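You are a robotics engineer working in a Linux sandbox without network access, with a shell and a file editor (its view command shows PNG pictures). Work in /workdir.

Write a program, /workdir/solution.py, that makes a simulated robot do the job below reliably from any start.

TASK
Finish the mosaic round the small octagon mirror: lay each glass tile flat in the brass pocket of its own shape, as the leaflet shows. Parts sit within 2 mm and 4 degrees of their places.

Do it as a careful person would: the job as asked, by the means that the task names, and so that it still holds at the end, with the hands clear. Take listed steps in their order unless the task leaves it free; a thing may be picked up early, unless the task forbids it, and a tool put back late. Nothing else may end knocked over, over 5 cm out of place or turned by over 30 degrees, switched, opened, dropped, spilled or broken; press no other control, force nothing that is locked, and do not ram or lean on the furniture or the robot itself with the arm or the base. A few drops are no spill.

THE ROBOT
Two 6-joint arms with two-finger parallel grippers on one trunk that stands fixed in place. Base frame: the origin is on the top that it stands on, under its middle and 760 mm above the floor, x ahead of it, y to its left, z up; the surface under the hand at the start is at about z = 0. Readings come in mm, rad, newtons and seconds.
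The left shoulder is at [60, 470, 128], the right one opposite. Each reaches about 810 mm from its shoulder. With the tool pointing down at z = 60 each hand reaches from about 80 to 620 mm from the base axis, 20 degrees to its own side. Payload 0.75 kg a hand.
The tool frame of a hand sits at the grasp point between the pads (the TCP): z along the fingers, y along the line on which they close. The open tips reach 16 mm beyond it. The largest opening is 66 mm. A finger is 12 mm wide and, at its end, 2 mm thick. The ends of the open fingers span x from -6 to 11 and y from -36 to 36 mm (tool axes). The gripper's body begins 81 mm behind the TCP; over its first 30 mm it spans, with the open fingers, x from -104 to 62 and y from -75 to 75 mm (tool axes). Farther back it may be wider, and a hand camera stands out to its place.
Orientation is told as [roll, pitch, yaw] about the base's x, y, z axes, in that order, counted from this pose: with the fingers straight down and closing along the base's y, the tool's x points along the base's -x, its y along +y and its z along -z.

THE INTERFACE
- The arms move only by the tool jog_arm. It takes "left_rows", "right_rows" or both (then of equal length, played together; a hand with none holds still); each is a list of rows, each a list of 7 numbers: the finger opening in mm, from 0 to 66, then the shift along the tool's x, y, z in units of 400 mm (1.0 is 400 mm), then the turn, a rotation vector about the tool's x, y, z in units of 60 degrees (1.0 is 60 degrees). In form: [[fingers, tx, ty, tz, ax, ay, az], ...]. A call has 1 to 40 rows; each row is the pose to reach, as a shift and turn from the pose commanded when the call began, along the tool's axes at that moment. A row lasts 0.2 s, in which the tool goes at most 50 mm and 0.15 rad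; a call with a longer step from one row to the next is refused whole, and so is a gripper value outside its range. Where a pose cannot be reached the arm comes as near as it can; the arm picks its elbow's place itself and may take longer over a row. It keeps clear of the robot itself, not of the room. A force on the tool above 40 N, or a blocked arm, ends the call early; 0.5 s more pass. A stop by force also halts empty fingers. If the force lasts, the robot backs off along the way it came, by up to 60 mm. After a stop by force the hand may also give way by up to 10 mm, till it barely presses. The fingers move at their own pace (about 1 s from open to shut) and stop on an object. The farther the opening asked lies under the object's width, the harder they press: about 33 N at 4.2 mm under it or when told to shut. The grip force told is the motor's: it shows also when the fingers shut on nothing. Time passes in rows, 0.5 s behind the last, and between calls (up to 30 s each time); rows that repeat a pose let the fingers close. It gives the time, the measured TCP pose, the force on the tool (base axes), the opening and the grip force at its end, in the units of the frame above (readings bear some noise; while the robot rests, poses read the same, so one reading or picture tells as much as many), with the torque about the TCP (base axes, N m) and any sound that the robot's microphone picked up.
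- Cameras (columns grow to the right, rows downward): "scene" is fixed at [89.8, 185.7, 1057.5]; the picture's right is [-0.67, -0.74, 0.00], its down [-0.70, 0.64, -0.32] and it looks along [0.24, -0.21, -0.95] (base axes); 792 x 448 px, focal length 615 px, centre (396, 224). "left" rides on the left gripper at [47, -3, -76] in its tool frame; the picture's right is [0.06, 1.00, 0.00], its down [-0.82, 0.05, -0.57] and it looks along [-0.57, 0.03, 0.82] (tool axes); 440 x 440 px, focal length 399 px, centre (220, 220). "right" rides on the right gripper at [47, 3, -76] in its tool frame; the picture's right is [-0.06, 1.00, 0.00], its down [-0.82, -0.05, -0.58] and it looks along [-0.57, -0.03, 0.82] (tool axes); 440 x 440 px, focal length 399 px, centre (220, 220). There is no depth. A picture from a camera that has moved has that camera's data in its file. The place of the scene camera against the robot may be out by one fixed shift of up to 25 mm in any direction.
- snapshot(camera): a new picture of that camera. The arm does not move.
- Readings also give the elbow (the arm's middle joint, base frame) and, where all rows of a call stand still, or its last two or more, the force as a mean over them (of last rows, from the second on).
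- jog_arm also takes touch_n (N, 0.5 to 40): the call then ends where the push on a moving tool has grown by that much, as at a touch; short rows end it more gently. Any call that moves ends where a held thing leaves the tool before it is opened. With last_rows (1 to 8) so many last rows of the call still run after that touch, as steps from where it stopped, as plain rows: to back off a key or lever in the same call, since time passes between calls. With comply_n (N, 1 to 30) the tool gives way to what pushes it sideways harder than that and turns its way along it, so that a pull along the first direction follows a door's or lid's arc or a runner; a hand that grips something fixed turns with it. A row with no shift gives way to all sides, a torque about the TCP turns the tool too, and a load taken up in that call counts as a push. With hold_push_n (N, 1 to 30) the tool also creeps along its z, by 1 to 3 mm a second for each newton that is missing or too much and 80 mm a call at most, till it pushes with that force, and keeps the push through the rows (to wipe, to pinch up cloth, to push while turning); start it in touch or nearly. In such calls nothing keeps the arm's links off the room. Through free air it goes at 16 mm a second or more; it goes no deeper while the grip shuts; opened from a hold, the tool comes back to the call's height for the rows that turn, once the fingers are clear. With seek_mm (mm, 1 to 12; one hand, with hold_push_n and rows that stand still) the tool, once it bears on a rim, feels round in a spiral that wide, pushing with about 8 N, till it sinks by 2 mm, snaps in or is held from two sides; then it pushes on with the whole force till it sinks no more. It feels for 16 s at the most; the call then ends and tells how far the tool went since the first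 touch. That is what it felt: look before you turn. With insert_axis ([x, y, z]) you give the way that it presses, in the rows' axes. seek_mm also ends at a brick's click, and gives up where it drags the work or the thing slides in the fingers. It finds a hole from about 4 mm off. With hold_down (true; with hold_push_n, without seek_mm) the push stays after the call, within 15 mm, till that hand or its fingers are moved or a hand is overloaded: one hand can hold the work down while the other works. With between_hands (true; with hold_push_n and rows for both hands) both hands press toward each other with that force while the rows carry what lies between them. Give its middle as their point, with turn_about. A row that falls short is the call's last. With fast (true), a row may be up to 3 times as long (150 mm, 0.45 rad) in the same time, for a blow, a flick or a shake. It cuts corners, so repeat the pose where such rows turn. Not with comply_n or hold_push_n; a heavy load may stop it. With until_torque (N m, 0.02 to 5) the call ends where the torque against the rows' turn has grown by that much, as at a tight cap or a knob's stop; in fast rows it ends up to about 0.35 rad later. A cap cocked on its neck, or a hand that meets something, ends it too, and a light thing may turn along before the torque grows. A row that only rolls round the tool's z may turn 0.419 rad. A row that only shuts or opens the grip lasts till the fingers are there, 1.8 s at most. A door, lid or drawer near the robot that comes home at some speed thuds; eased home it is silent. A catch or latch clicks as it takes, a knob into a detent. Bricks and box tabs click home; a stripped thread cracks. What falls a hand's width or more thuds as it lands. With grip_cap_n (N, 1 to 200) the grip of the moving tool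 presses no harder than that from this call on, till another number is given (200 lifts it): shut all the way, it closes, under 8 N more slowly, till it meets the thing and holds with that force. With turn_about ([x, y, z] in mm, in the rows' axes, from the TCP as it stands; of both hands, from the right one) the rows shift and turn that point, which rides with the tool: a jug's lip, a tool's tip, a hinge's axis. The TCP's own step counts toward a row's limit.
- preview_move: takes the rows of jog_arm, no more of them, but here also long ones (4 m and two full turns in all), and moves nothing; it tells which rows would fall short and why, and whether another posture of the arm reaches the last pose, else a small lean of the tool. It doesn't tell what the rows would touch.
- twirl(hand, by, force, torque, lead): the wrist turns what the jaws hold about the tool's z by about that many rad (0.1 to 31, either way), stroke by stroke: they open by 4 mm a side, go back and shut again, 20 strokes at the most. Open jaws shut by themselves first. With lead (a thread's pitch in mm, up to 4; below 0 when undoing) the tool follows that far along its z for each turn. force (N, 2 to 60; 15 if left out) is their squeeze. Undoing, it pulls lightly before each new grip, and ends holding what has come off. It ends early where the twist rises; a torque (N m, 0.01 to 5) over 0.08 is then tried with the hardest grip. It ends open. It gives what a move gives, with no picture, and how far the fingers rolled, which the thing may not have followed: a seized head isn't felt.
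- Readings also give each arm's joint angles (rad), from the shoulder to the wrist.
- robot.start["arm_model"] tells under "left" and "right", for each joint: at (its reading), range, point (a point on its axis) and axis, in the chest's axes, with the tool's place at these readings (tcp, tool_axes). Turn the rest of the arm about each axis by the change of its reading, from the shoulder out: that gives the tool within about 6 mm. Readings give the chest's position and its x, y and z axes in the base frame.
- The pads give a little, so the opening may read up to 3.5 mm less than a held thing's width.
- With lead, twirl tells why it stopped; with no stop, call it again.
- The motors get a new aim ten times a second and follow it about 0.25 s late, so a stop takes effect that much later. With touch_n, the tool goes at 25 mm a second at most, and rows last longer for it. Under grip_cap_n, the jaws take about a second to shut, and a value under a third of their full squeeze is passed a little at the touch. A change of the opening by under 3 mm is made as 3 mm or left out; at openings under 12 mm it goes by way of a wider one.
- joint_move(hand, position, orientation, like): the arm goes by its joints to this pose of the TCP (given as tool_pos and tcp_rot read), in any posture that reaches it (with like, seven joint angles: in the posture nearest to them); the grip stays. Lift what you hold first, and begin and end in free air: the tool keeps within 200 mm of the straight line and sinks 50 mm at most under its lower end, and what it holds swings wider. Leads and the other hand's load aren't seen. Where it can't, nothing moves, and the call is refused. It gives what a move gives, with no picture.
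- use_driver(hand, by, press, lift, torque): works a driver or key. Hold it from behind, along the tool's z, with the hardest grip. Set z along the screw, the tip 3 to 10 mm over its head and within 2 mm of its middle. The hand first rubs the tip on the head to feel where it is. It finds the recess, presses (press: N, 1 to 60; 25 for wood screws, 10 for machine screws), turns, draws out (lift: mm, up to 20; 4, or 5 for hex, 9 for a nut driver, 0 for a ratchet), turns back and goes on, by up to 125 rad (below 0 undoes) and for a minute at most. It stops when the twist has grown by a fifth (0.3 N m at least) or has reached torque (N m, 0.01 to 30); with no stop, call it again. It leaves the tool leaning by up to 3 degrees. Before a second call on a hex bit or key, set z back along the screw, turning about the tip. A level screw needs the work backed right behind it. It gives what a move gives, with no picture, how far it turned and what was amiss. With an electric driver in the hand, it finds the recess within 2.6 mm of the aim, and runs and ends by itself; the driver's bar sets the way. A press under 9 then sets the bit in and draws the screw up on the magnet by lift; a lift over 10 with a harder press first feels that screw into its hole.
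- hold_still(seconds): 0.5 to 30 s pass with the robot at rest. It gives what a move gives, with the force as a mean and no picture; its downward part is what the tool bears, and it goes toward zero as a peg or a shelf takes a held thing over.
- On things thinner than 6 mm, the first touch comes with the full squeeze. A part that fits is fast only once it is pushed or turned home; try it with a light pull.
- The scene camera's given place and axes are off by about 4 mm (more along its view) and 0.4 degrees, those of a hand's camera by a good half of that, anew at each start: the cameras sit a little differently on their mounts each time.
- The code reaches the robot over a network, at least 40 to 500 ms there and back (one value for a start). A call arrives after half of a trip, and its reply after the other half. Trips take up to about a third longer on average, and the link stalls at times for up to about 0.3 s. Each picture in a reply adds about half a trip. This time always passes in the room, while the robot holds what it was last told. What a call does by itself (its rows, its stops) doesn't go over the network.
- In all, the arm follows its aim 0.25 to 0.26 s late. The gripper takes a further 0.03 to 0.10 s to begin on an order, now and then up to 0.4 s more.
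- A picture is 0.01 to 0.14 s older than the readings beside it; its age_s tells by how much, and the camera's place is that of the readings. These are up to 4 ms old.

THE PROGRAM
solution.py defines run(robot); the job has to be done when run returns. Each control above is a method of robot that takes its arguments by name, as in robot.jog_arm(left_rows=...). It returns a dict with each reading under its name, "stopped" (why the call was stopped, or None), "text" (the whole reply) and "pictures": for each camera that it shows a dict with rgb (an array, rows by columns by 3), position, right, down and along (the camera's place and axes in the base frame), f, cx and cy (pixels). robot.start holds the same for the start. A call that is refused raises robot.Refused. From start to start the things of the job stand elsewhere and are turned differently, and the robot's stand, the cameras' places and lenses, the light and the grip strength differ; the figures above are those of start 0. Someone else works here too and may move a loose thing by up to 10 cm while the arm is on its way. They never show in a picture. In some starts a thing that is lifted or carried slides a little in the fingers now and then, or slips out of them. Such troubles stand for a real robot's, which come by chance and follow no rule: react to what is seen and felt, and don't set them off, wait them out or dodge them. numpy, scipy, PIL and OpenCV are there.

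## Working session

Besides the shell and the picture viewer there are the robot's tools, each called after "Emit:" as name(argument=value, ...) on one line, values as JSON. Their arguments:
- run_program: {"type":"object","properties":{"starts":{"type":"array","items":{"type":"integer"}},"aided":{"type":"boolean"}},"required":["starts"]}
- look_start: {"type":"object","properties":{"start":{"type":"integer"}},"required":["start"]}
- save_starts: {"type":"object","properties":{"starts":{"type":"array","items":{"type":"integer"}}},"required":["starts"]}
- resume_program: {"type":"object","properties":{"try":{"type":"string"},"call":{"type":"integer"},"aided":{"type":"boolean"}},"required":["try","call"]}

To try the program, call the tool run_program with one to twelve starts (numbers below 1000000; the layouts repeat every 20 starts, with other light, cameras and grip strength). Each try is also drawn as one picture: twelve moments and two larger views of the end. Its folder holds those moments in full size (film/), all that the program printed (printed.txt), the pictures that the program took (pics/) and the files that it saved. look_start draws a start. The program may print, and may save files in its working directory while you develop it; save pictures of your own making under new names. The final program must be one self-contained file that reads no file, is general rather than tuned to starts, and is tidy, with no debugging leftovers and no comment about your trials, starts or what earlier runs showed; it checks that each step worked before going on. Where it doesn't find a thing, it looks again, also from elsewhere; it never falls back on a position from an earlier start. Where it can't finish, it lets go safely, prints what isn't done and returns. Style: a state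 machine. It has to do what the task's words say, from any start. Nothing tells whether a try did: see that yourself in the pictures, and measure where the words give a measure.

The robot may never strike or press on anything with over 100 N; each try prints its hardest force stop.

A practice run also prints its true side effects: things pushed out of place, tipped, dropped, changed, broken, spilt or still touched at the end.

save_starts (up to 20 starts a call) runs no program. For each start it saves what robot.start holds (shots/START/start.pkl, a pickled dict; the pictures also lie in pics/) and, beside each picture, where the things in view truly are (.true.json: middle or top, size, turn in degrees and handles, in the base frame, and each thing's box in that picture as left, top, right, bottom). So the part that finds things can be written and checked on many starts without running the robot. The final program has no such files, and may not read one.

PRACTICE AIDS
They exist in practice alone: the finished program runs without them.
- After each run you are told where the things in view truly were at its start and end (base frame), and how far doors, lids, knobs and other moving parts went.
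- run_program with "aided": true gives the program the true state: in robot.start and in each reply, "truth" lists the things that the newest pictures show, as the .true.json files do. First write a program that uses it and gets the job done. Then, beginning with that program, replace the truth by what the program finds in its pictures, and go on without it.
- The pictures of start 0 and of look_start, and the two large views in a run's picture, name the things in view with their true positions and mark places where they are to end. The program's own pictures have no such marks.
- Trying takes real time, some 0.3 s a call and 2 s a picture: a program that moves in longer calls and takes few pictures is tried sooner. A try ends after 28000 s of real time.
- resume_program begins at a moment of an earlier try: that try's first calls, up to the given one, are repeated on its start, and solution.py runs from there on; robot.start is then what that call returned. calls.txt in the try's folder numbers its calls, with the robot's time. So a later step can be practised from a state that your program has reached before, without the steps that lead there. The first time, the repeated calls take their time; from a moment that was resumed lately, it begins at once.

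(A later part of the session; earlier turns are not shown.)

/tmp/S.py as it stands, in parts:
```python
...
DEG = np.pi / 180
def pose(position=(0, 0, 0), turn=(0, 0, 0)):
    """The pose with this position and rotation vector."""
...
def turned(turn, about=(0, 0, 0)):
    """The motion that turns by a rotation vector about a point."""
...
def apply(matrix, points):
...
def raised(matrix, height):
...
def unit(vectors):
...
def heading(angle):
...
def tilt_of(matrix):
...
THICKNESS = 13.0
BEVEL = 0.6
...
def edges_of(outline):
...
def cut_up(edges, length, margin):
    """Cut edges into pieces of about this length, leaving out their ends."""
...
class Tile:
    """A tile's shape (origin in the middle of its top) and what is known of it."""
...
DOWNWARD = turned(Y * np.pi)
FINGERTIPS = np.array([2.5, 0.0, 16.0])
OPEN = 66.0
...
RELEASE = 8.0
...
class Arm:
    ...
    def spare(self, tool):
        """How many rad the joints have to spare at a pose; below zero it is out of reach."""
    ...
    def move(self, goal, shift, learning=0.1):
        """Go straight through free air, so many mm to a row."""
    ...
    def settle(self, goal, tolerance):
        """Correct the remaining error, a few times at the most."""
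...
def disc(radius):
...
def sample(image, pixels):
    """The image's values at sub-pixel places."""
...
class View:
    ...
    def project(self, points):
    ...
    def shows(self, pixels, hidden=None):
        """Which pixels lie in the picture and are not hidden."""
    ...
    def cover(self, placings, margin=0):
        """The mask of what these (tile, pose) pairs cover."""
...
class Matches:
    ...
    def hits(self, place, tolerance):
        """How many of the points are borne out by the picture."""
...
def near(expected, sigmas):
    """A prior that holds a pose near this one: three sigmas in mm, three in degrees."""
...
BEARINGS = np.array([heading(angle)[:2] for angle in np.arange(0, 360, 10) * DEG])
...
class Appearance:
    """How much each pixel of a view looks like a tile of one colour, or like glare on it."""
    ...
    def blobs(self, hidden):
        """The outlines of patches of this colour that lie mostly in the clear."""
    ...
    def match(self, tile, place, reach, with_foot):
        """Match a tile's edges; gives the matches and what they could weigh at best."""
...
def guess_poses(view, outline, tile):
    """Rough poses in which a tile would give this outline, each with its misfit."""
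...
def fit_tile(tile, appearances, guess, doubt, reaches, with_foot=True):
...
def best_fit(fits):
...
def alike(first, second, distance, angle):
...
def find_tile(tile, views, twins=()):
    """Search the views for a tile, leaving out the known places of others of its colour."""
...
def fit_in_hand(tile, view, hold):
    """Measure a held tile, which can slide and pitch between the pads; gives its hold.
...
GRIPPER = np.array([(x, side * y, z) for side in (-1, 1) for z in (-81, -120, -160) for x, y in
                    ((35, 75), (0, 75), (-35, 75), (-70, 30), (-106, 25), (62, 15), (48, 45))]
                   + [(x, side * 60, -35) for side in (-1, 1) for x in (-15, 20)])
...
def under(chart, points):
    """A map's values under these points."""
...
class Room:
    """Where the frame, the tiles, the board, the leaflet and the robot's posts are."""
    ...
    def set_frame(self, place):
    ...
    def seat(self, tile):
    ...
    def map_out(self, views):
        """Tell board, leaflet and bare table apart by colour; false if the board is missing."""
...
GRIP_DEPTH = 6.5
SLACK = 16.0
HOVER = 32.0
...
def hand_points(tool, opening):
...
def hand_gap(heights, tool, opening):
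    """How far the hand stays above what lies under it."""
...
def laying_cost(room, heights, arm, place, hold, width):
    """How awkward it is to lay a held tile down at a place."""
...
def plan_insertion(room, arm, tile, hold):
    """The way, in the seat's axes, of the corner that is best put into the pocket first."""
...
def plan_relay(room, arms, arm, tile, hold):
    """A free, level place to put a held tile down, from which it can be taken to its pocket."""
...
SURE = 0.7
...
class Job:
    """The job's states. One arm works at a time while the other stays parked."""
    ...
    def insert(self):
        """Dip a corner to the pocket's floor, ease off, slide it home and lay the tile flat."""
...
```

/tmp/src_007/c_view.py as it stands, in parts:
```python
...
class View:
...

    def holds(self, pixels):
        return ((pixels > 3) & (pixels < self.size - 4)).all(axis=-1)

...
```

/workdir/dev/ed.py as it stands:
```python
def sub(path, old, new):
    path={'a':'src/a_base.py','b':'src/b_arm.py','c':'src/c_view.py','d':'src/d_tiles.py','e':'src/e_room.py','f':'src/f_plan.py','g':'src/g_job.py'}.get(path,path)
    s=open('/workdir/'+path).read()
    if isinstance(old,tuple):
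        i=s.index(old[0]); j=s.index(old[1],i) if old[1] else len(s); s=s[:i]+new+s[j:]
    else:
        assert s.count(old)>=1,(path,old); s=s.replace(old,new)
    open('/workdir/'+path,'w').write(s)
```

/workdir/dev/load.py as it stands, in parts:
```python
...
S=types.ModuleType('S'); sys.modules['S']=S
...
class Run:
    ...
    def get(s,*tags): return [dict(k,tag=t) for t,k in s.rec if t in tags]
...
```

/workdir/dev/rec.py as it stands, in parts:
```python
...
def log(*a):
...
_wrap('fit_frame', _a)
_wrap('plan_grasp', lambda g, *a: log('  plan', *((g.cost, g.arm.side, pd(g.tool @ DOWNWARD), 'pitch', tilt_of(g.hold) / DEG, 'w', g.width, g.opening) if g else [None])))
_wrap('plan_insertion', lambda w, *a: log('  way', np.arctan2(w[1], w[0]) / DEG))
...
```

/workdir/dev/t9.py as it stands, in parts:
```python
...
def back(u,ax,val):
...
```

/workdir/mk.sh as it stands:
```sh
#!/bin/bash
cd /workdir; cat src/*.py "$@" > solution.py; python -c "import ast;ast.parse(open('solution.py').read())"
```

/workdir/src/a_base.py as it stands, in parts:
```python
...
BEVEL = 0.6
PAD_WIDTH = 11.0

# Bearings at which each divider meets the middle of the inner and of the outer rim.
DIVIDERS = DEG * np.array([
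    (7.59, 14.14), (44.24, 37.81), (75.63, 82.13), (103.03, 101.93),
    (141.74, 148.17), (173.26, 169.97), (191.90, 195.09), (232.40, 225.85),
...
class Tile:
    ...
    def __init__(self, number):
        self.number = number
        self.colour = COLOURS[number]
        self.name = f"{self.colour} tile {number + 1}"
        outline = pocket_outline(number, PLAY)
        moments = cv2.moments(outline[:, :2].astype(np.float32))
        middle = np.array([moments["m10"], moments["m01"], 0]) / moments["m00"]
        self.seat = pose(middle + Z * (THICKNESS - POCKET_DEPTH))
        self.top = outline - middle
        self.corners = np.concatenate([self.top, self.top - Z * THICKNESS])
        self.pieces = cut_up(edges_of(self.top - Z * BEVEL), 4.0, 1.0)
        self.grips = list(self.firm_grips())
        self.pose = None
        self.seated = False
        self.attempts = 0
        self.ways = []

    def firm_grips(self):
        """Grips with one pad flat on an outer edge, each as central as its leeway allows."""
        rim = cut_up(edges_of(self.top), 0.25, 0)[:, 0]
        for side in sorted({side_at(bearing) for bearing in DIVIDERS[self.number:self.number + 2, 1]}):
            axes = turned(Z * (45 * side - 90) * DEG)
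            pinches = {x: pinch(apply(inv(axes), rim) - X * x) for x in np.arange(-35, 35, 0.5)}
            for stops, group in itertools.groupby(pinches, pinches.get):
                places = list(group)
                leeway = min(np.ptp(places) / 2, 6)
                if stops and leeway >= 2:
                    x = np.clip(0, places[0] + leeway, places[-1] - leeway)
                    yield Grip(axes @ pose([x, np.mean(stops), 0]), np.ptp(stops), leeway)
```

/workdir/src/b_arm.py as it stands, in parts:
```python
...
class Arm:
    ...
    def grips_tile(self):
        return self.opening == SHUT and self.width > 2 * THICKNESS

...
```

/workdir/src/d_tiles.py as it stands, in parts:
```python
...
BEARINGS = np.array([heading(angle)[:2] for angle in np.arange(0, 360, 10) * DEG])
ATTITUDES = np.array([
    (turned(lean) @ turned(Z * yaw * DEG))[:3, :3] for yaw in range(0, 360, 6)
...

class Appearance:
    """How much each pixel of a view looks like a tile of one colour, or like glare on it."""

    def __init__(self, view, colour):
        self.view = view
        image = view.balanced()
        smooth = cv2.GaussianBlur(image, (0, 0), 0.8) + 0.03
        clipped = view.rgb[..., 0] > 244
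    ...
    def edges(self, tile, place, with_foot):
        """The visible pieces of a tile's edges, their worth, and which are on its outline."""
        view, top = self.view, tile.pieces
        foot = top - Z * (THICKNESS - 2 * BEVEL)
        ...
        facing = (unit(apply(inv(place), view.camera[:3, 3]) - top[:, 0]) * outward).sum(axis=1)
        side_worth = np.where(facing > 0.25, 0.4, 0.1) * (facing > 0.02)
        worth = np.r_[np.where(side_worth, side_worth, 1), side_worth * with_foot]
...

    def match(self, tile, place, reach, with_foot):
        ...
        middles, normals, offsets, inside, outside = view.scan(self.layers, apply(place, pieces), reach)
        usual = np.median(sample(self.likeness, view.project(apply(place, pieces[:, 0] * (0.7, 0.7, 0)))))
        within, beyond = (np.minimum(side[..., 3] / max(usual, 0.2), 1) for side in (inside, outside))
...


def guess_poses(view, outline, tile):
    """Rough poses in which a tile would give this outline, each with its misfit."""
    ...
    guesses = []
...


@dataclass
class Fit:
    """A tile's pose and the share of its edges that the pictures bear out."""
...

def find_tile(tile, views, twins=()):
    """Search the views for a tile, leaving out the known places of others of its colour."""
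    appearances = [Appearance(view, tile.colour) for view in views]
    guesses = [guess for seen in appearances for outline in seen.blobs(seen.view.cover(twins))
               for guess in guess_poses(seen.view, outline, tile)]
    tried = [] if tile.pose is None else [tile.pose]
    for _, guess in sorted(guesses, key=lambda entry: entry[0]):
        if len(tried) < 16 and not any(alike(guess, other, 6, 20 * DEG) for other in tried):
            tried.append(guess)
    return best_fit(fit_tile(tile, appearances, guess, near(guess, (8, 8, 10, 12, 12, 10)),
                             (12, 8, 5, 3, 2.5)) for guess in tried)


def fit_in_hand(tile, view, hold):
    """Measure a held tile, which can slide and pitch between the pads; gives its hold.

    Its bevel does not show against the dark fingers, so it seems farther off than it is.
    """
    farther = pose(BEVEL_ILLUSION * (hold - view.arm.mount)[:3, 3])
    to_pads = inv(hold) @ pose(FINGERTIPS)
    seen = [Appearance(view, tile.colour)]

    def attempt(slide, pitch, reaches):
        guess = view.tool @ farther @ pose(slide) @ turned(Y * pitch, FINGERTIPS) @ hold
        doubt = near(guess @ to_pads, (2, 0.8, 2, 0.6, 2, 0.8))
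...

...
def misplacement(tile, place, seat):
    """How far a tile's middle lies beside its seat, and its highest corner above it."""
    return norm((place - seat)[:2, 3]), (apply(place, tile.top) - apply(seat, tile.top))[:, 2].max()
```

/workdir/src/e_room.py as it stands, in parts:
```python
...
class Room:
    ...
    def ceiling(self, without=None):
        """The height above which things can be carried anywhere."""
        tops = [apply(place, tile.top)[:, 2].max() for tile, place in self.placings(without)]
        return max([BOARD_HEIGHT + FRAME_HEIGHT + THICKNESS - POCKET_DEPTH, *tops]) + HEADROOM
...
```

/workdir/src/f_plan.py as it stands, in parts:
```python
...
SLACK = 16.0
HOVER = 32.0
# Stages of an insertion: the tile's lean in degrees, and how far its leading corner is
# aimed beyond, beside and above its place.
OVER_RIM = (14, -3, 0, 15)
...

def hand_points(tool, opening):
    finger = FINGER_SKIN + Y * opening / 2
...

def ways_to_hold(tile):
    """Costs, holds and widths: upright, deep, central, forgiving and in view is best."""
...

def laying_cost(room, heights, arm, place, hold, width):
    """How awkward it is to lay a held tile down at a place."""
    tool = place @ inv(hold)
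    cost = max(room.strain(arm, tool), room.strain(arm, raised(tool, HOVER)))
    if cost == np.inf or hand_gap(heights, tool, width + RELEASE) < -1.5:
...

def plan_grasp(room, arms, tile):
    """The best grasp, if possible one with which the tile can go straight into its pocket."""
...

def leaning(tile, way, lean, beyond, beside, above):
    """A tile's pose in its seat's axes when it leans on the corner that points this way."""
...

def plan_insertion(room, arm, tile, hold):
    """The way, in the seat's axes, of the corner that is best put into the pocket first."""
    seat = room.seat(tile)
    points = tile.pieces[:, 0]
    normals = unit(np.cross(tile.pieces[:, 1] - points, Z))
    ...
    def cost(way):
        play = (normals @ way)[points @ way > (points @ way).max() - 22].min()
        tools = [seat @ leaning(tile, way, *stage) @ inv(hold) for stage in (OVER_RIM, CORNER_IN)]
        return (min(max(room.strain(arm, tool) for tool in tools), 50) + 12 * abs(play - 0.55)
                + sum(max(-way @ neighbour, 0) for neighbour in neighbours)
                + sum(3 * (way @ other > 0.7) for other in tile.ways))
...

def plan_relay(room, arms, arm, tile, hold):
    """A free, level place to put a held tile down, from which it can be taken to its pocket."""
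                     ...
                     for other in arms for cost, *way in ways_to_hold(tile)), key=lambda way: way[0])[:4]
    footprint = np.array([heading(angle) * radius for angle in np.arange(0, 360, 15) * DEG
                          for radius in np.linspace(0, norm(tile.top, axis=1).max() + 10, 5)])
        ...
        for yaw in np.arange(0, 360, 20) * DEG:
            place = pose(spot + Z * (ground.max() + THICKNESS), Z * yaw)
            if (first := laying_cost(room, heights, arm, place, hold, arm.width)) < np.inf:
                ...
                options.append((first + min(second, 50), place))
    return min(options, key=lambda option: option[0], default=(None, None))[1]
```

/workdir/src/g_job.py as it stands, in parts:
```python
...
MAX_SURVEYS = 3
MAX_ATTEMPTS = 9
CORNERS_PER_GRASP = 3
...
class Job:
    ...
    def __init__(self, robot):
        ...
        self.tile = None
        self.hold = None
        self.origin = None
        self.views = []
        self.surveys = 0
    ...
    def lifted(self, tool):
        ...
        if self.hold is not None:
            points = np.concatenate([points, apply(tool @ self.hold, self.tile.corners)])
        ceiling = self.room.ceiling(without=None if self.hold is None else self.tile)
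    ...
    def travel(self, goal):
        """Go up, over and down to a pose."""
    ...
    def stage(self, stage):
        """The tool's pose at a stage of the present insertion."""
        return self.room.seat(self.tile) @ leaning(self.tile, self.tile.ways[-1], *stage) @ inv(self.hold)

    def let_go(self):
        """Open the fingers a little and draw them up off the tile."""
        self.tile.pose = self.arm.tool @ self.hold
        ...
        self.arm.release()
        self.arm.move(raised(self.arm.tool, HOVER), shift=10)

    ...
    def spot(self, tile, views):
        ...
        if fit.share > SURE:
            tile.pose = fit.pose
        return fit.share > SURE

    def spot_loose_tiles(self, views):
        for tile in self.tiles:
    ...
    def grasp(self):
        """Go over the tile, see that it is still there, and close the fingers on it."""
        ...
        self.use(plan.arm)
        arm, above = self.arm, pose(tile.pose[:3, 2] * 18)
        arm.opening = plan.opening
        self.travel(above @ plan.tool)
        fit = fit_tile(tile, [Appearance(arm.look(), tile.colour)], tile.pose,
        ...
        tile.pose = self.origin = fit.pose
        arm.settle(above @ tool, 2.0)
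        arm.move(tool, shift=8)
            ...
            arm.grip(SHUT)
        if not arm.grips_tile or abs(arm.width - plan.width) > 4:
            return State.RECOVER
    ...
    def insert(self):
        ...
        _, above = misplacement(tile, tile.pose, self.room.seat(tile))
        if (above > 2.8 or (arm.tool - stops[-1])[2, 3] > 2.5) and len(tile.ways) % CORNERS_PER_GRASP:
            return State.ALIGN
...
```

View /workdir/v/tex.png

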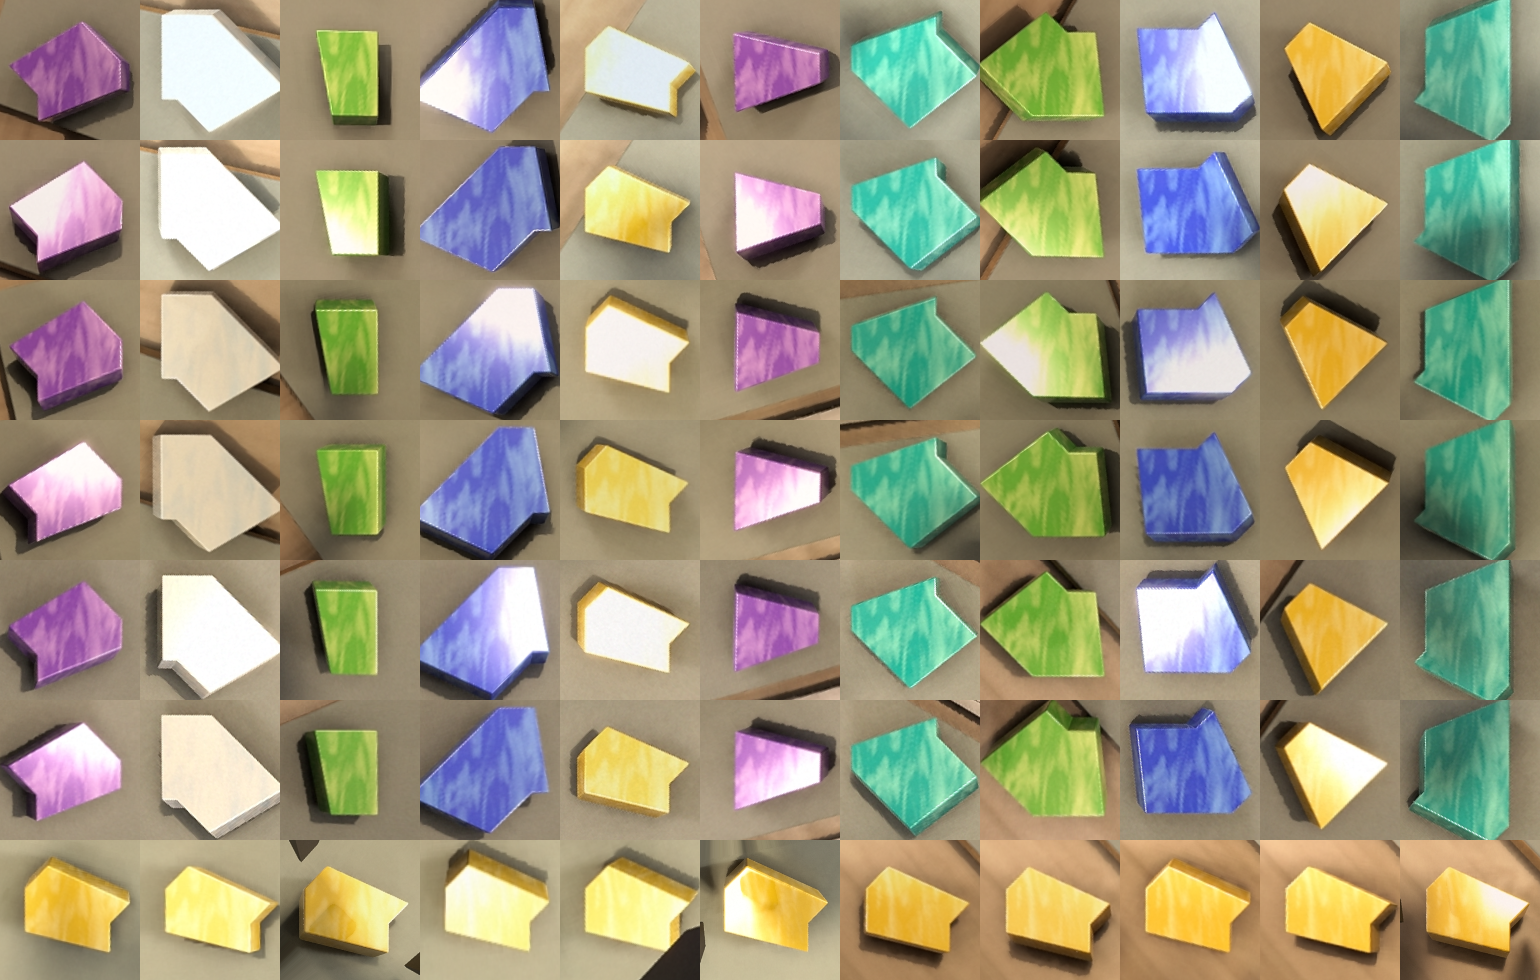

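```bash
cd /workdir && cp -r src dev/src_014 && cat > /tmp/e.py <<'E'
import sys; sys.path.insert(0,'dev')
from ed import sub
sub('a','''PAD_WIDTH = 11.0
''','''PAD_WIDTH = 11.0
CORE = -Z * THICKNESS / 2
FACE_UP = np.eye(4)
FACE_DOWN = turned(Y * np.pi, CORE)
''')
sub('a','''@dataclass
class Grip:''','''def tipped(side, angle):
    """The attitude of a tile that is tipped up onto the side that faces this way."""
    return turned(np.cross(Z, side) * angle, CORE)


@dataclass
class Grip:''')
sub('a','''        self.grips = list(self.firm_grips())
        self.pose = None
''','''        self.grips = list(self.firm_grips())
        self.sides = self.steady_sides()
        self.pose = None
        self.grain = None
''')
sub('a','''    def firm_grips(self):''','''    def steady_sides(self):
        """The ways that those sides face on which the tile can stand."""
        hull = cv2.convexHull(self.top[:, :2].astype(np.float32), returnPoints=False)
        return [unit(np.cross(end - start, Z)) for start, end in edges_of(self.top[np.sort(hull[:, 0])])
                if start @ (end - start) < 0 < end @ (end - start)]

    def firm_grips(self):''')
sub('b','self.width > 2 * THICKNESS','self.width > THICKNESS / 2')
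sub('c','''    def holds(self, pixels):''','''    def eye(self, place):
        """Where the camera is in the axes of a pose."""
        return apply(inv(place), self.camera[:3, 3])

    def holds(self, pixels):''')
sub('d',('ATTITUDES = np.array([','class Appearance'),'''SPINS = np.array([turned(Z * yaw * DEG) for yaw in range(0, 360, 6)])
SLANTS = [tipped(heading(2 * np.pi * (i + 0.5) / count), tilt * DEG)
          for tilt, count in ((0, 1), (13, 6), (26, 10), (40, 14), (55, 16)) for i in range(count)]


''')
sub('d',('''        view, top = self.view, tile.pieces''','''        side_worth = np'''),'''        view, eye = self.view, self.view.eye(place)
        top, foot = tile.pieces, tile.pieces - Z * (THICKNESS - 2 * BEVEL)
        outward = unit(np.cross(top[:, 1] - top[:, 0], Z))
        facing = (unit(eye - top[:, 0]) * outward).sum(axis=1)
        if eye[2] < CORE[2]:
            top, foot = foot[:, ::-1], top[:, ::-1]
''')
sub('d','pieces[:, 0] * (0.7, 0.7, 0)','''pieces[:, 0] * (0.7, 0.7, 0) + Z * pieces[0, 0, 2]''')
sub('d',('def guess_poses','@dataclass\nclass Fit'),'''def guess_poses(view, outline, tile, turns):
    """Rough poses, each with its misfit, in which a tile so turned would give this outline."""
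    rays = np.c_[(outline - view.centre) / view.focal, np.ones(len(outline))] @ view.camera[:3, :3].T
    ahead = unit(rays.mean(axis=0))
    across = unit(np.cross(view.camera[:3, 1], ahead))
    bearings = BEARINGS @ np.array([across, np.cross(ahead, across)])
    centring = BEARINGS @ np.linalg.pinv(BEARINGS)
    extent = ((rays / (rays @ ahead)[:, None]) @ bearings.T).max(axis=0)
    shape = extent - extent @ centring
    facing = turns[:, :, 2] @ ahead
    face = (bearings @ turns @ tile.top.T).max(axis=2) - 0.4
    relief = turns[:, :, 2] @ bearings.T * np.sign(facing)[:, None] * CORE[2]
    guesses = []
    for extents, doubt in ((face + relief, 9 * (abs(facing) < 0.3)), (face + abs(relief), 0)):
        shapes = extents - extents @ centring
        distances = (shapes ** 2).sum(axis=1) / (shapes @ shape)
        shifts = (distances[:, None] * extent - extents) @ np.linalg.pinv(bearings, 1e-6).T
        cores = view.camera[:3, 3] + distances[:, None] * ahead + shifts
        excess = cores[:, 2] - np.clip(cores[:, 2], THICKNESS / 2, 45)
        misfits = ((distances[:, None] * shape - shapes).std(axis=1) + (excess / (0.1 * distances)) ** 2
                   + 0.8 * np.arccos(abs(turns[:, 2, 2]).clip(0.5, 1)) + doubt)
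        cores -= np.outer(excess / ahead[2], ahead)
        guesses += [(misfits[i], turns[i], cores[i]) for i in np.argsort(misfits)[:30] if misfits[i] < 2.5]
    return [(misfit, np.block([[turn, core[:, None]], [0, 0, 0, 1]]) @ pose(-CORE))
            for misfit, turn, core in guesses]


def grain(tile, place, views):
    """The streaks that run through a tile at this pose, as a unit vector."""
    spread = np.arange(-40, 41)
    points = spread[:, None] * X + spread[:, None, None] * Y
    face = cv2.fillPoly(np.zeros(points.shape[:2]), [(tile.top[:, :2] - spread[0]).astype(np.int32)], 1)
    pattern = np.zeros(face.shape)
    for view in views:
        pixels = view.project(apply(place, points + Z * np.clip(view.eye(place)[2], -THICKNESS, 0)))
        shade = sample(view.rgb.min(axis=2), pixels)
        clear = cv2.erode(face, disc(3)) * view.shows(pixels) * (shade < 190)
        fine, coarse = (cv2.GaussianBlur(shade * clear, (0, 0), blur)
                        / cv2.GaussianBlur(clear + 1e-6, (0, 0), blur) for blur in (0.7, 2))
        pattern += clear * np.clip(fine - coarse, -5, 5)
    return unit(pattern.ravel())


''')
sub('d',('def find_tile','def fit_in_hand'),'''def find_tile(tile, views, twins=()):
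    """Search the views for a tile, leaving out the known places of others of its colour.

    A tile that was seen before may have tumbled since; its grain tells which face is up.
    """
    known = tile.grain is not None
    tumbled = [slant @ FACE_DOWN for slant in SLANTS] + [tipped(side, 90 * DEG) for side in tile.sides]
    turns = (SPINS[:, None] @ (SLANTS + known * tumbled))[..., :3, :3].reshape(-1, 3, 3)
    appearances = [Appearance(view, tile.colour) for view in views]
    guesses = [guess for seen in appearances for outline in seen.blobs(seen.view.cover(twins))
               for guess in guess_poses(seen.view, outline, tile, turns)]
    tried = [] if tile.pose is None else [tile.pose]
    for _, guess in sorted(guesses, key=lambda entry: entry[0]):
        if len(tried) < 24 and not any(alike(guess, other, 6, 20 * DEG) for other in tried):
            tried.append(guess)
    fits = [fit_tile(tile, appearances, guess, near(guess, (8, 8, 10, 12, 12, 10)), (12, 8, 5, 3, 2.5))
            for guess in tried]
    best = best_fit(fits)
    rivals = [fit for fit in fits if known and fit.share > best.share - 0.15]
    return max(rivals, default=best, key=lambda fit: (
        fit.share + 0.02 * fit.pose[2, 2] + 0.3 * grain(tile, fit.pose, views) @ tile.grain))


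''')
sub('d','(apply(place, tile.top) - apply(seat, tile.top))','(apply(place, tile.corners) - apply(seat, tile.corners))')
sub('e','tops = [apply(place, tile.top)','tops = [apply(place, tile.corners)')
sub('g','''            tile.pose = fit.pose
        return fit.share > SURE''','''            tile.pose = fit.pose
            if tile.grain is None:
                tile.grain = grain(tile, tile.pose, views)
        return fit.share > SURE''')
E
python /tmp/e.py && cat > dev/faces.py <<'E'
import sys,time; sys.path.insert(0,'dev')
from load import *
ft=S.fit_tile; got=[]
def g(*a,**k):
    o=ft(*a,**k); got.append(o); return o
S.fit_tile=g
for n in sys.argv[1:]:
    r=Run(n); tiles=[Tile(k) for k in range(11)]; out=[]; t0=time.time(); cnt=0
    for f in r.get('find'):
        t=tiles[f['k']]; vs=[r.view(i) for i in f['views']]
        if t.grain is None:
            if f['share']>0.7: t.grain=grain(t,f['pose'],vs)
            continue
        if len(vs)>3 or f['share']<0.5: continue
        t.pose=f['prior']; got.clear(); b=S.find_tile(t,vs); cnt+=1
        up=best_fit(o for o in got if o.pose[2,2]>0.5); dn=best_fit(o for o in got if o.pose[2,2]<0.5)
        c=[0 if o.pose is None else grain(t,o.pose,vs)@t.grain for o in (up,dn)]
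        m=up.share-dn.share+.04+.3*(c[0]-c[1])
        if m<0.2 or b.pose[2,2]<0.5 or b.share<f['share']-0.05: out.append('%d%s v%d %.2f>%.2f (%.2f/%.2f g%.2f/%.2f)'%(t.number,'' if b.pose[2,2]>.5 else ' DOWN',f['views'][0],f['share'],b.share,up.share,dn.share,*c))
    print(n,cnt,'%.1fs'%((time.time()-t0)/cnt),' | '.join(out),flush=True)
E
(python dev/faces.py 014_start70 014_start67 014_start68 014_start69 012_start60 011_start46 011_start59 > /tmp/f1.txt 2>&1 &
python dev/faces.py 006_start46 012_start62 012_start64 012_start65 010_start41 010_start46 010_start59 > /tmp/f2.txt 2>&1; wait); cat /tmp/f1.txt /tmp/f2.txt | cut -c1-700 | head -30
```

```text
014_start70 20 1.5s 4 DOWN v118 0.82>0.96 (0.82/0.96 g-0.11/-0.06) | 4 DOWN v123 0.69>0.88 (0.74/0.88 g-0.03/-0.10) | 4 DOWN v125 0.82>0.95 (0.80/0.95 g-0.09/-0.10) | 4 DOWN v128 0.77>0.91 (0.77/0.91 g-0.07/-0.10) | 4 DOWN v131 0.65>0.88 (0.67/0.88 g-0.05/-0.07) | 4 DOWN v133 0.89>0.95 (0.88/0.95 g-0.08/-0.12) | 4 DOWN v136 0.71>0.89 (0.75/0.89 g-0.08/-0.08)
014_start67 12 1.6s 
014_start68 13 1.7s 
014_start69 13 1.5s 4 DOWN v117 0.83>0.81 (0.75/0.81 g0.00/0.00)
012_start60 12 1.5s 
011_start46 12 1.7s 
011_start59 17 1.8s 
006_start46 65 1.6s 10 DOWN v237 0.59>0.79 (0.62/0.79 g-0.07/-0.08) | 10 DOWN v239 0.70>0.90 (0.66/0.90 g-0.08/-0.01)
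012_start62 14 1.6s 
012_start64 19 1.5s 
012_start65 14 1.3s 
010_start41 12 1.1s 
010_start46 13 1.0s 
010_start59 19 1.0s 
```

```bash
cd /workdir && cat > dev/faces2.py <<'E'
import sys,time; sys.path.insert(0,'dev')
from load import *
ft=S.fit_tile; got=[]
def g(*a,**k):
    o=ft(*a,**k); got.append(o); return o
S.fit_tile=g
def an(t,p,vs):
    a=grain(t,p,vs).reshape(81,81); return (a[3:]*a[:-3]).sum()-(a[:,3:]*a[:,:-3]).sum()
def fine(t,p,vs):
    out=[]
    for v in vs:
        s=Appearance(v,t.colour); q=ft(t,[s],p,near(p,(1,1,1,.5,.5,1)),(3,2.5),False).pose
        e=s.match(t,q,2.5,False)
        if e: out.append(np.mean([e[0].hits(q,x) for x in (.3,.6,.9)])/e[1])
    return np.mean(out)
rows=[]
for n in sys.argv[2:]:
    r=Run(n); tiles=[Tile(k) for k in range(11)]
    for f in r.get('find'):
        t=tiles[f['k']]
        if len(f['views'])>3 or f['share']<0.5 or t.number not in (2,4,5,7,9,10): continue
        vs=[r.view(i) for i in f['views']]; t.grain=np.zeros(81*81)
        t.pose=f['prior']; got.clear(); b=S.find_tile(t,vs)
        up=best_fit(o for o in got if o.pose[2,2]>0.5); dn=best_fit(o for o in got if o.pose[2,2]<0.5)
        if dn.pose is None: continue
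        rows.append((t.number,n,f['views'][0],up.share-dn.share,fine(t,up.pose,vs)-fine(t,dn.pose,vs),an(t,up.pose,vs),an(t,dn.pose,vs)))
pickle.dump(rows,open(sys.argv[1],'wb'))
E
(python dev/faces2.py /tmp/1.pkl 014_start70 014_start67 014_start68 014_start69 012_start60 011_start46 011_start59 > /tmp/f1.txt 2>&1 &
python dev/faces2.py /tmp/2.pkl 006_start46 012_start62 012_start64 012_start65 010_start41 010_start46 010_start59 > /tmp/f2.txt 2>&1; wait); cat /tmp/f1.txt /tmp/f2.txt | tail -5
python - <<'E'
import pickle
rows=pickle.load(open('/tmp/1.pkl','rb'))+pickle.load(open('/tmp/2.pkl','rb'))
for k in (2,4,5,7,9,10):
    R=[r for r in rows if r[0]==k][:24]
    print(k)
    for j,nm in ((3,'share'),(4,'fine '),(5,'anUp '),(6,'anDn ')): print('  ',nm,' '.join('%3d'%(100*r[j]) for r in R))
E
```

```text
2
   share  20  13  12  24  16  20  14  20  10  23  25  24  21  25  24  26  18  22  19  12  18  19  19
   fine   37  12  14  33  22  29  18  39  16  28  35  30  32  35  34  36  25  32  16  22  20  23  28
   anUp  101  90 100  93 101  99  97  89  98  98  85  85  84  83  87  85  96  98  82  81  99  89  88
   anDn   95  74  70  88  76  76  85  67  77  91  80  83  82  83  82  83  81  90  52  74  85  72  90
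4
   share  19  12  16 -13 -14 -14 -14 -20  -7 -14  22  15  25  -5  16   7  23  15   7  10  12  18   7  12
   fine   32  23  28 -23 -35 -27 -25 -33 -18 -37  28  11  34   0  27  22  34  21  17  28  22  29  13  26
   anUp   82  82  83  14   1   5   6   0   3   2  69  84  38  78  83  66  85  56  82  82  82  86  70  68
   anDn   31  33  32 103 111 106 110 112 110 110  30  24  17  11  28  29  28  26  39  32  31  17  23  26
5
   share   7   1   2   6   0   9   5   2   9   0   2   2  12   8   4   1   1  11  11  16   8   1
   fine    6   5   3  20 -12  18  12   3   6  12  11   7  17  16  12   7   0   7  17  18  19   2
   anUp   72  75  59  71  60  63  71  56  71  59  37  27  43  51  76  75  71  70  79  53  67  61
   anDn   54  75  56  71  58  60  68  56  70  56  35  22  42  54  76  76  72  74  77  60  62  60
7
   share   3   5   3   1   1   4   2   2   5   0   2   0   3   3   4   3   2   4   0   2   4   3   1
   fine   22   5  19  11  13  21  12  15   8  19  -1   6   6   8  10   8  16  12   8  18   9  23  12
   anUp   90  90  93  87  88  89  90  89  77  85  73  86  87  87  87  87  85  92  91  90  89  89  88
   anDn   11  10   1  10  12  11  14  11  10  19 -11  12  11   9  10  10  20  11  11  10  11  13  13
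9
   share   8   4   0   9   6   4   4   0   6   0   0   5   5   6  -6  -1   0  -2   2   4   1  -2   5  10
   fine   16   9   3  15  15  13  10   9  10   0   1  16  15  13   1   3  14   7   4  18   9   1   8  14
   anUp   88  94  90  98  97  96  94 100  95  94  88  96  95  91  93  89  92  91  94  95  90  93  94  83
   anDn  -90 -90 -89 -95 -95 -95 -92 -95 -94 -91 -76 -95 -95 -90 -90 -86 -93 -90 -61 -94 -90 -90 -89 -82
10
   share  27  30  22  35  27  35  26  33  12 -16 -23  31  32  26  26  34  28  33
   fine   41  37  30  47  45  40  39  42  25 -31 -37  37  34  42  32  37  35  39
   anUp   87  88  92  88  92  88  84  88  83  96  89  88  90  91  87  87  87  82
   anDn   89  90  95  89  93  89  89  87  83  99  95  79  91  89  74  87  94  81
```

```bash
cd /workdir && cat > /tmp/e.py <<'E'
import sys; sys.path.insert(0,'dev')
from ed import sub
sub('a','''        self.grain = None
''','')
sub('g','''            if tile.grain is None:
                tile.grain = grain(tile, tile.pose, views)
''','')
sub('d','"""The streaks that run through a tile at this pose, as a unit vector."""','"""How well the streaks in a tile at this pose run along its y axis, as in the kit."""')
sub('d','''    return unit(pattern.ravel())
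''','''    along, across = ((np.roll(pattern, 3, axis) * pattern).sum() for axis in (0, 1))
    return (along - across) / ((pattern ** 2).sum() + 100)
''')
sub('d',('''    A tile that was seen before may''','    tumbled = ['),'''    A tile that was worked on may have tumbled. Its grain helps to tell which face is up.
    """
''')
sub('d','(SLANTS + known * tumbled))','(SLANTS + tumbled if tile.attempts else SLANTS))')
sub('d','''    tried = [] if tile.pose is None else [tile.pose]
''','''    expected = [] if tile.pose is None else [tile.pose]
    tried = list(expected)
''')
sub('d',('''    best = best_fit(fits)
    rivals''','def fit_in_hand'),'''    best = best_fit(fits)
    return max((fit for fit in fits if fit.share > best.share - 0.15), default=best, key=lambda fit: (
        fit.share + 0.3 * grain(tile, fit.pose, views) + 0.005 * fit.pose[2, 2]
        + 0.1 * any(alike(fit.pose, place, 6, 10 * DEG) for place in expected)))


''')
sub('f',('@dataclass\nclass Grasp','def hand_points'),'''@dataclass
class Hold:
    """A way to hold a tile: its pose in the tool's axes and the attitude to put it down in."""
    cost: float
    pose: np.ndarray
    width: float
    attitude: np.ndarray


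@dataclass
class Grasp:
    """A way to pick a tile up."""
    cost: float
    arm: Arm
    hold: Hold
    tool: np.ndarray
    opening: float


''')
sub('f',('def ways_to_hold','def laying_cost'),'''def holds_by_edges(tile, face):
    """Holds that reach over this face: upright, deep, central, forgiving and in view is best."""
    for grip, flip, pitch, depth in itertools.product(
            tile.grips, (0, np.pi), np.arange(-40, 41, 10) * DEG, (GRIP_DEPTH, 4.5)):
        sink = depth - 2.5 * abs(pitch)
        tips = grip.site @ face @ turned(Z * flip) @ pose([-sink / 2 * np.tan(pitch), 0, -sink], Y * pitch)
        held = inv(tips @ DOWNWARD @ pose(-FINGERTIPS))
        cost = (5 * abs(pitch) + 2 * (GRIP_DEPTH - depth) + norm(grip.site[:2, 3]) / 6
                + 18 / grip.leeway + apply(held, tile.top)[:, 0].max() / 30)
        if grip.width + RELEASE < OPEN:
            yield Hold(cost, held, grip.width, face)


def ways_to_hold(tile):
    """All holds of a tile, costed by the steps that are left till it lies face up.

    A tile that lies face down is taken at a slant and stood on a side. One that stands
    is taken by its faces and leaned over onto its back.
    """
    yield from holds_by_edges(tile, FACE_UP)
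    for hold in holds_by_edges(tile, FACE_DOWN):
        yield Hold(hold.cost + 3 * REGRASP, hold.pose, hold.width, FACE_DOWN)
        for side in tile.sides:
            x, y, z = hold.pose[:3, :3] @ side
            if x > 0 and z > np.cos(55 * DEG):
                yield Hold(hold.cost + 2 * REGRASP + 10 * abs(y), hold.pose, hold.width, tipped(side, 90 * DEG))
    for side, flip in itertools.product(tile.sides, (-90 * DEG, 90 * DEG)):
        tips = pose(CORE + Z * 0.3 * (tile.top @ -side).max(), Z * (np.arctan2(side[1], side[0]) + flip))
        held = inv(tips @ DOWNWARD @ pose(-FINGERTIPS)) @ tipped(side, 90 * DEG)
        yield Hold(0, held, THICKNESS, tipped(side, 50 * DEG))


''')
sub('f',('def plan_grasp','def leaning'),'''def prospects(room, heights, arms, tile, attitude):
    """Costs, arms and holds for taking a tile in this attitude from above to its pocket."""
    for arm, hold in itertools.product(arms, ways_to_hold(tile)):
        if (attitude @ inv(hold.pose))[2, 2] < -np.cos(42 * DEG):
            laying = laying_cost(room, heights, arm, room.seat(tile), hold.pose, hold.width)
            yield hold.cost + min(laying, REGRASP), arm, hold


def plan_grasp(room, arms, tile):
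    """The best grasp, if possible one with which the tile can go straight into its pocket."""
    heights = room.heights(without=tile)
    options = []
    for cost, arm, hold in prospects(room, heights, arms, tile, tile.pose):
        for roll in (0, -7 * DEG, 7 * DEG):
            tool = tile.pose @ inv(hold.pose) @ turned(X * roll, FINGERTIPS)
            strain = max(room.strain(arm, tool), room.strain(arm, raised(tool, 45)))
            for opening in (min(hold.width + SLACK, OPEN), hold.width + RELEASE):
                if strain < np.inf and (gap := hand_gap(heights, tool, opening)) > -2.5:
                    options.append(Grasp(cost + strain + 40 * abs(roll) - (opening - hold.width) / 4
                                         + 3 * max(0.5 - gap, 0), arm, hold, tool, opening))
    return min(options, key=lambda grasp: grasp.cost, default=None)


''')
sub('f','''HOVER = 32.0
''','''HOVER = 32.0
REGRASP = 12.0
''')
sub('f',('def plan_relay','    footprint ='),'''def plan_relay(room, arms, arm, tile, held, attitude):
    """A free, level place to put a held tile down in this attitude and take it up again."""
    heights = room.heights(without=tile)
    onward = sorted(prospects(room, heights, arms, tile, attitude), key=lambda entry: entry[0])[:4]
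    resting = raised(attitude, -apply(attitude, tile.corners)[:, 2].min())
''')
sub('f',('''            place = pose(spot + Z * (ground''','''    return min(options, key=lambda option: option[0], default=(None'''),'''            place = pose(spot + Z * ground.max(), Z * yaw) @ resting
            if (first := laying_cost(room, heights, arm, place, held, arm.width)) < np.inf:
                seconds = [cost + laying_cost(room, heights, other, place, hold.pose, hold.width)
                           for cost, other, hold in onward]
                options.append((first + min([*seconds, 8 * REGRASP]), place))
''')
sub('f','def laying_cost(room, heights, arm, place, hold, width)','def laying_cost(room, heights, arm, place, held, width)')
sub('f','tool = place @ inv(hold)\n','tool = place @ inv(held)\n')
sub('f','def plan_insertion(room, arm, tile, hold)','def plan_insertion(room, arm, tile, held)')
sub('f','*stage) @ inv(hold) for','*stage) @ inv(held) for')
sub('f','''    seat = room.seat(tile)
    points''','''    seat, heights = room.seat(tile), room.heights(without=tile)
    points''')
sub('f','''        return (min(max(room.strain(arm, tool) for tool in tools), 50) + 12 * abs(play - 0.55)
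''','''        body = apply(tools[-1], GRIPPER)
        return (min(max(room.strain(arm, tool) for tool in tools), 50) + 12 * abs(play - 0.55)
                + 2 * max(8 - (body[:, 2] - under(heights, body)).min(), 0)
''')
sub('g','self.hold ','self.held ');sub('g','self.hold)','self.held)');sub('g','self.hold,','self.held,');sub('g','self.hold\n','self.held\n')
sub('g','''        self.origin = None
''','''        self.attitude = FACE_UP
        self.origin = None
''')
sub('g','''draw them up off the tile''','''draw them back off the tile''')
sub('g','self.arm.move(raised(self.arm.tool, HOVER), shift=10)','self.arm.move(self.arm.tool @ pose(-Z * HOVER), shift=10)')
sub('g','arm, above = self.arm, pose(tile.pose[:3, 2] * 18)','arm, short = self.arm, pose(-Z * 18)')
sub('g','self.travel(above @ plan.tool)','self.travel(plan.tool @ short)')
sub('g','arm.settle(above @ tool, 2.0)','arm.settle(tool @ short, 2.0)')
sub('g','plan.width','plan.hold.width')
sub('g','''        self.held = pose(miss * (1, 0, 1)) @ plan.hold
''','''        self.held, self.attitude = pose(miss * (1, 0, 1)) @ plan.hold.pose, plan.hold.attitude
''')
sub('g','self.arm, self.tile, self.held)\n        self.put_down','self.arm, self.tile, self.held, self.attitude)\n        self.put_down')
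sub('g','MAX_ATTEMPTS = 9','MAX_ATTEMPTS = 16')
sub('g','[2, 3] > 2.5) and','[2, 3] > 3.2) and')
sub('dev/rec.py',"tilt_of(g.hold) / DEG, 'w', g.width,","tilt_of(g.hold.pose) / DEG, 'att', g.hold.attitude[2, 2], 'w', g.hold.width,")
E
python /tmp/e.py && grep -n "hold\b" src/g_job.py src/d_tiles.py | head -20; cat > /tmp/a.py <<'E'
import sys,time; sys.path.insert(0,'dev')
from load import *
r=Run('014_start70'); r.view(0); r.view(20); arms=list(r.arms.values())
for i in range(len(r.meta)):
    if r.meta[i]['side']=='right': r.view(i); break
rng=np.random.default_rng(0)
for k in range(11):
    tiles=[Tile(j) for j in range(11)]; room=Room(arms,tiles)
    for t in tiles: t.seated=t.number!=k
    room.set_frame(r.cal['frame'])
    if k==0: room.map_out([r.view(i) for i in range(34)]); keep=room.board,room.leaflet,room.clutter
    room.board,room.leaflet,room.clutter=keep
    t=tiles[k]; t.pose=pose([rng.uniform(220,480),rng.choice([-1,1])*rng.uniform(200,350),22],Z*rng.uniform(0,6.3))@FACE_DOWN
    s=''
    for step in range(4):
        t0=time.time(); g=plan_grasp(room,arms,t)
        if g is None: s+=' NONE'; break
        g.arm.width=g.hold.width
        p=plan_relay(room,arms,g.arm,t,g.hold.pose,g.hold.attitude)
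        if p is None: s+=' NOPLACE'; break
        tool=p@inv(g.hold.pose)
        s+=' | %s c%.0f att%.1f (%d,%d) tilt%d gap%.1f spare%.2f %.0fs'%(g.arm.side[0],g.cost,p[2,2],*p[:2,3],tilt_of(tool)/DEG,hand_gap(room.heights(t),tool,g.hold.width+8),g.arm.spare(tool),time.time()-t0)
        t.pose=p
        if p[2,2]>0.3: break
    print(k,s,flush=True)
E
python /tmp/a.py | head -20
```

```text
src/g_job.py:108:        self.check_hold()
src/g_job.py:168:    def check_hold(self):
src/g_job.py:271:        if not arm.grips_tile or abs(arm.width - plan.hold.width) > 4:
src/g_job.py:273:        self.held, self.attitude = pose(miss * (1, 0, 1)) @ plan.hold.pose, plan.hold.attitude
src/g_job.py:280:        if (self.check_hold() and self.tile.attempts <= MAX_ATTEMPTS
src/g_job.py:295:        view = self.check_hold()
src/g_job.py:304:        self.check_hold()
src/g_job.py:315:        self.check_hold()
src/d_tiles.py:174:def fit_in_hand(tile, view, hold):
src/d_tiles.py:175:    """Measure a held tile, which can slide and pitch between the pads; gives its hold.
src/d_tiles.py:179:    farther = pose(BEVEL_ILLUSION * (hold - view.arm.mount)[:3, 3])
src/d_tiles.py:180:    to_pads = inv(hold) @ pose(FINGERTIPS)
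src/d_tiles.py:184:        guess = view.tool @ farther @ pose(slide) @ turned(Y * pitch, FINGERTIPS) @ hold
0  NOPLACE
1  | r c43 att0.0 (98,-150) tilt51 gap3.7 spare0.57 2s | r c8 att0.6 (236,-146) tilt40 gap24.9 spare0.61 2s
2  | l c39 att0.0 (96,180) tilt50 gap7.6 spare0.47 2s | l c8 att0.6 (214,181) tilt39 gap10.8 spare0.56 3s
3  | l c50 att-1.0 (90,150) tilt0 gap6.5 spare0.56 2s | l c43 att0.0 (83,119) tilt52 gap8.8 spare0.57 2s | l c8 att0.6 (85,151) tilt40 gap26.2 spare0.69 2s
4  | l c44 att0.0 (96,179) tilt51 gap6.8 spare0.54 2s | l c8 att0.6 (86,153) tilt40 gap12.9 spare0.53 3s
5  | r c42 att0.0 (114,-177) tilt51 gap1.1 spare0.57 2s | r c8 att0.6 (205,-117) tilt39 gap12.8 spare0.67 3s
6  | r c42 att0.0 (84,123) tilt50 gap5.6 spare0.41 3s | l c8 att0.6 (229,-122) tilt40 gap20.2 spare0.55 2s
7  | l c42 att0.0 (83,119) tilt50 gap16.5 spare0.55 2s | l c8 att0.6 (94,150) tilt40 gap23.1 spare0.53 2s
8  | l c43 att0.0 (83,119) tilt50 gap7.3 spare0.55 2s | l c8 att0.6 (349,-122) tilt40 gap11.9 spare0.44 2s
9  | l c43 att0.0 (96,178) tilt52 gap0.2 spare0.46 2s | l c8 att0.6 (94,178) tilt40 gap15.3 spare0.44 2s
10  | r c45 att0.0 (215,-243) tilt53 gap9.7 spare0.59 2s | r c8 att0.6 (211,-244) tilt39 gap25.9 spare0.60 3s
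```

```bash
cd /workdir && cat > /tmp/e.py <<'E'
import sys; sys.path.insert(0,'dev')
from ed import sub
sub('f',('''            x, y, z = hold.pose[:3, :3] @ side''','''    for side, flip in'''),'''            x, y, z = hold.pose[:3, :3] @ side
            hand = apply(inv(hold.pose), hand_points(np.eye(4), hold.width + RELEASE))
            if x > 0 and z > np.cos(55 * DEG) and (hand @ side).max() < (tile.top @ side).max():
                yield Hold(hold.cost + 2 * REGRASP + 10 * abs(y), hold.pose, hold.width, tipped(side, 90 * DEG))
''')
sub('f','apply(inv(hold.pose), hand_points(np.eye(4), hold.width + RELEASE))','hand_points(inv(hold.pose), hold.width + RELEASE)')
sub('d','def fit_in_hand(tile, view, hold)','def fit_in_hand(tile, view, held)')
sub('d','between the pads; gives its hold.',"between the pads, in the tool's axes.")
sub('d','(hold - view','(held - view');sub('d','inv(hold)','inv(held)');sub('d','@ hold\n','@ held\n')
E
python /tmp/e.py; python /tmp/a.py | cut -c1-200 | head -12
cat > dev/exp_flip.py <<'E'

# ---- practice-only: turn each tile face down first, to try the turn-over
def _mirror(t):
    M = np.diag([-1., 1, 1, 1])
    t.top = (t.top * (-1, 1, 1))[::-1]; t.corners = np.concatenate([t.top, t.top - Z * THICKNESS])
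    t.pieces = cut_up(edges_of(t.top - Z * BEVEL), 4.0, 1.0); t.sides = t.steady_sides()
    t.grips = [Grip(M @ g.site @ M, g.width, g.leeway) for g in t.grips]; t.pose = t.pose @ FACE_DOWN
_grasp = Job.grasp
def _flip_grasp(self):
    t = self.tile; phase = getattr(t, 'phase', 0)
    if phase == 0 or phase == 1 and t.pose[2, 2] > 0.9:
        _mirror(t); t.phase = phase + 1; t.attempts = 1; log('  phase', t.phase)
    return _grasp(self)
Job.grasp = _flip_grasp
MAX_ATTEMPTS = 8
E
./mk.sh dev/rec.py dev/exp_flip.py; cat dev/sum.py
```

```text
0  | l c47 att0.0 (96,179) tilt53 gap13.6 spare0.54 2s | l c8 att0.6 (85,0) tilt39 gap12.6 spare0.51 2s
1  | r c43 att0.0 (98,-150) tilt51 gap3.7 spare0.57 2s | r c8 att0.6 (236,-146) tilt40 gap24.9 spare0.61 2s
2  | l c39 att0.0 (96,180) tilt50 gap7.6 spare0.47 2s | l c8 att0.6 (214,181) tilt39 gap10.8 spare0.56 2s
3  | l c50 att-1.0 (90,150) tilt0 gap6.5 spare0.56 2s | l c43 att0.0 (83,119) tilt52 gap8.8 spare0.57 2s | l c8 att0.6 (85,151) tilt40 gap26.2 spare0.69 2s
4  | l c44 att0.0 (96,179) tilt51 gap6.8 spare0.54 2s | l c8 att0.6 (86,153) tilt40 gap12.9 spare0.53 3s
5  | r c42 att0.0 (114,-177) tilt51 gap1.1 spare0.57 2s | r c8 att0.6 (205,-117) tilt39 gap12.8 spare0.67 3s
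6  | r c42 att0.0 (84,123) tilt50 gap5.6 spare0.41 2s | l c8 att0.6 (229,-122) tilt40 gap20.2 spare0.55 2s
7  | l c42 att0.0 (83,119) tilt50 gap16.5 spare0.55 2s | l c8 att0.6 (94,150) tilt40 gap23.1 spare0.53 2s
8  | l c43 att0.0 (83,119) tilt50 gap7.3 spare0.55 2s | l c8 att0.6 (349,-122) tilt40 gap11.9 spare0.44 2s
9  | l c43 att0.0 (96,178) tilt52 gap0.2 spare0.46 2s | l c8 att0.6 (94,178) tilt40 gap15.3 spare0.44 2s
10  | r c45 att0.0 (215,-243) tilt53 gap9.7 spare0.59 2s | r c8 att0.6 (211,-244) tilt39 gap25.9 spare0.60 3s
import sys,re,glob,collections
for d in sorted(sum([glob.glob('/workdir/runs/'+p+'*') for p in sys.argv[1:]],[])):
    L=open(d+'/log.txt').read().split('\n'); seq=collections.OrderedDict(); cur=None
    ab=dict(LOCATE='l',SEARCH='S',GRASP='g',LIFT='',RELAY='R',ALIGN='',INSERT='i',INSPECT='.',RECOVER='!',REFIND='F',REVIEW='V',SURVEY='Y')
    out=''; st=''
    for l in L:
        w=l.split()
        if w and w[0].isupper() and not l.startswith(' '):
            st=w[0]
            if st in ab:
                if w[1]!=cur and st not in('REVIEW',): cur=w[1]; out+=' '+cur+':'
                out+=ab[st]
        elif w and w[0]=='wiggle': out+='~'
    print(d.split('/')[-1],out.replace(' None:',''))
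```

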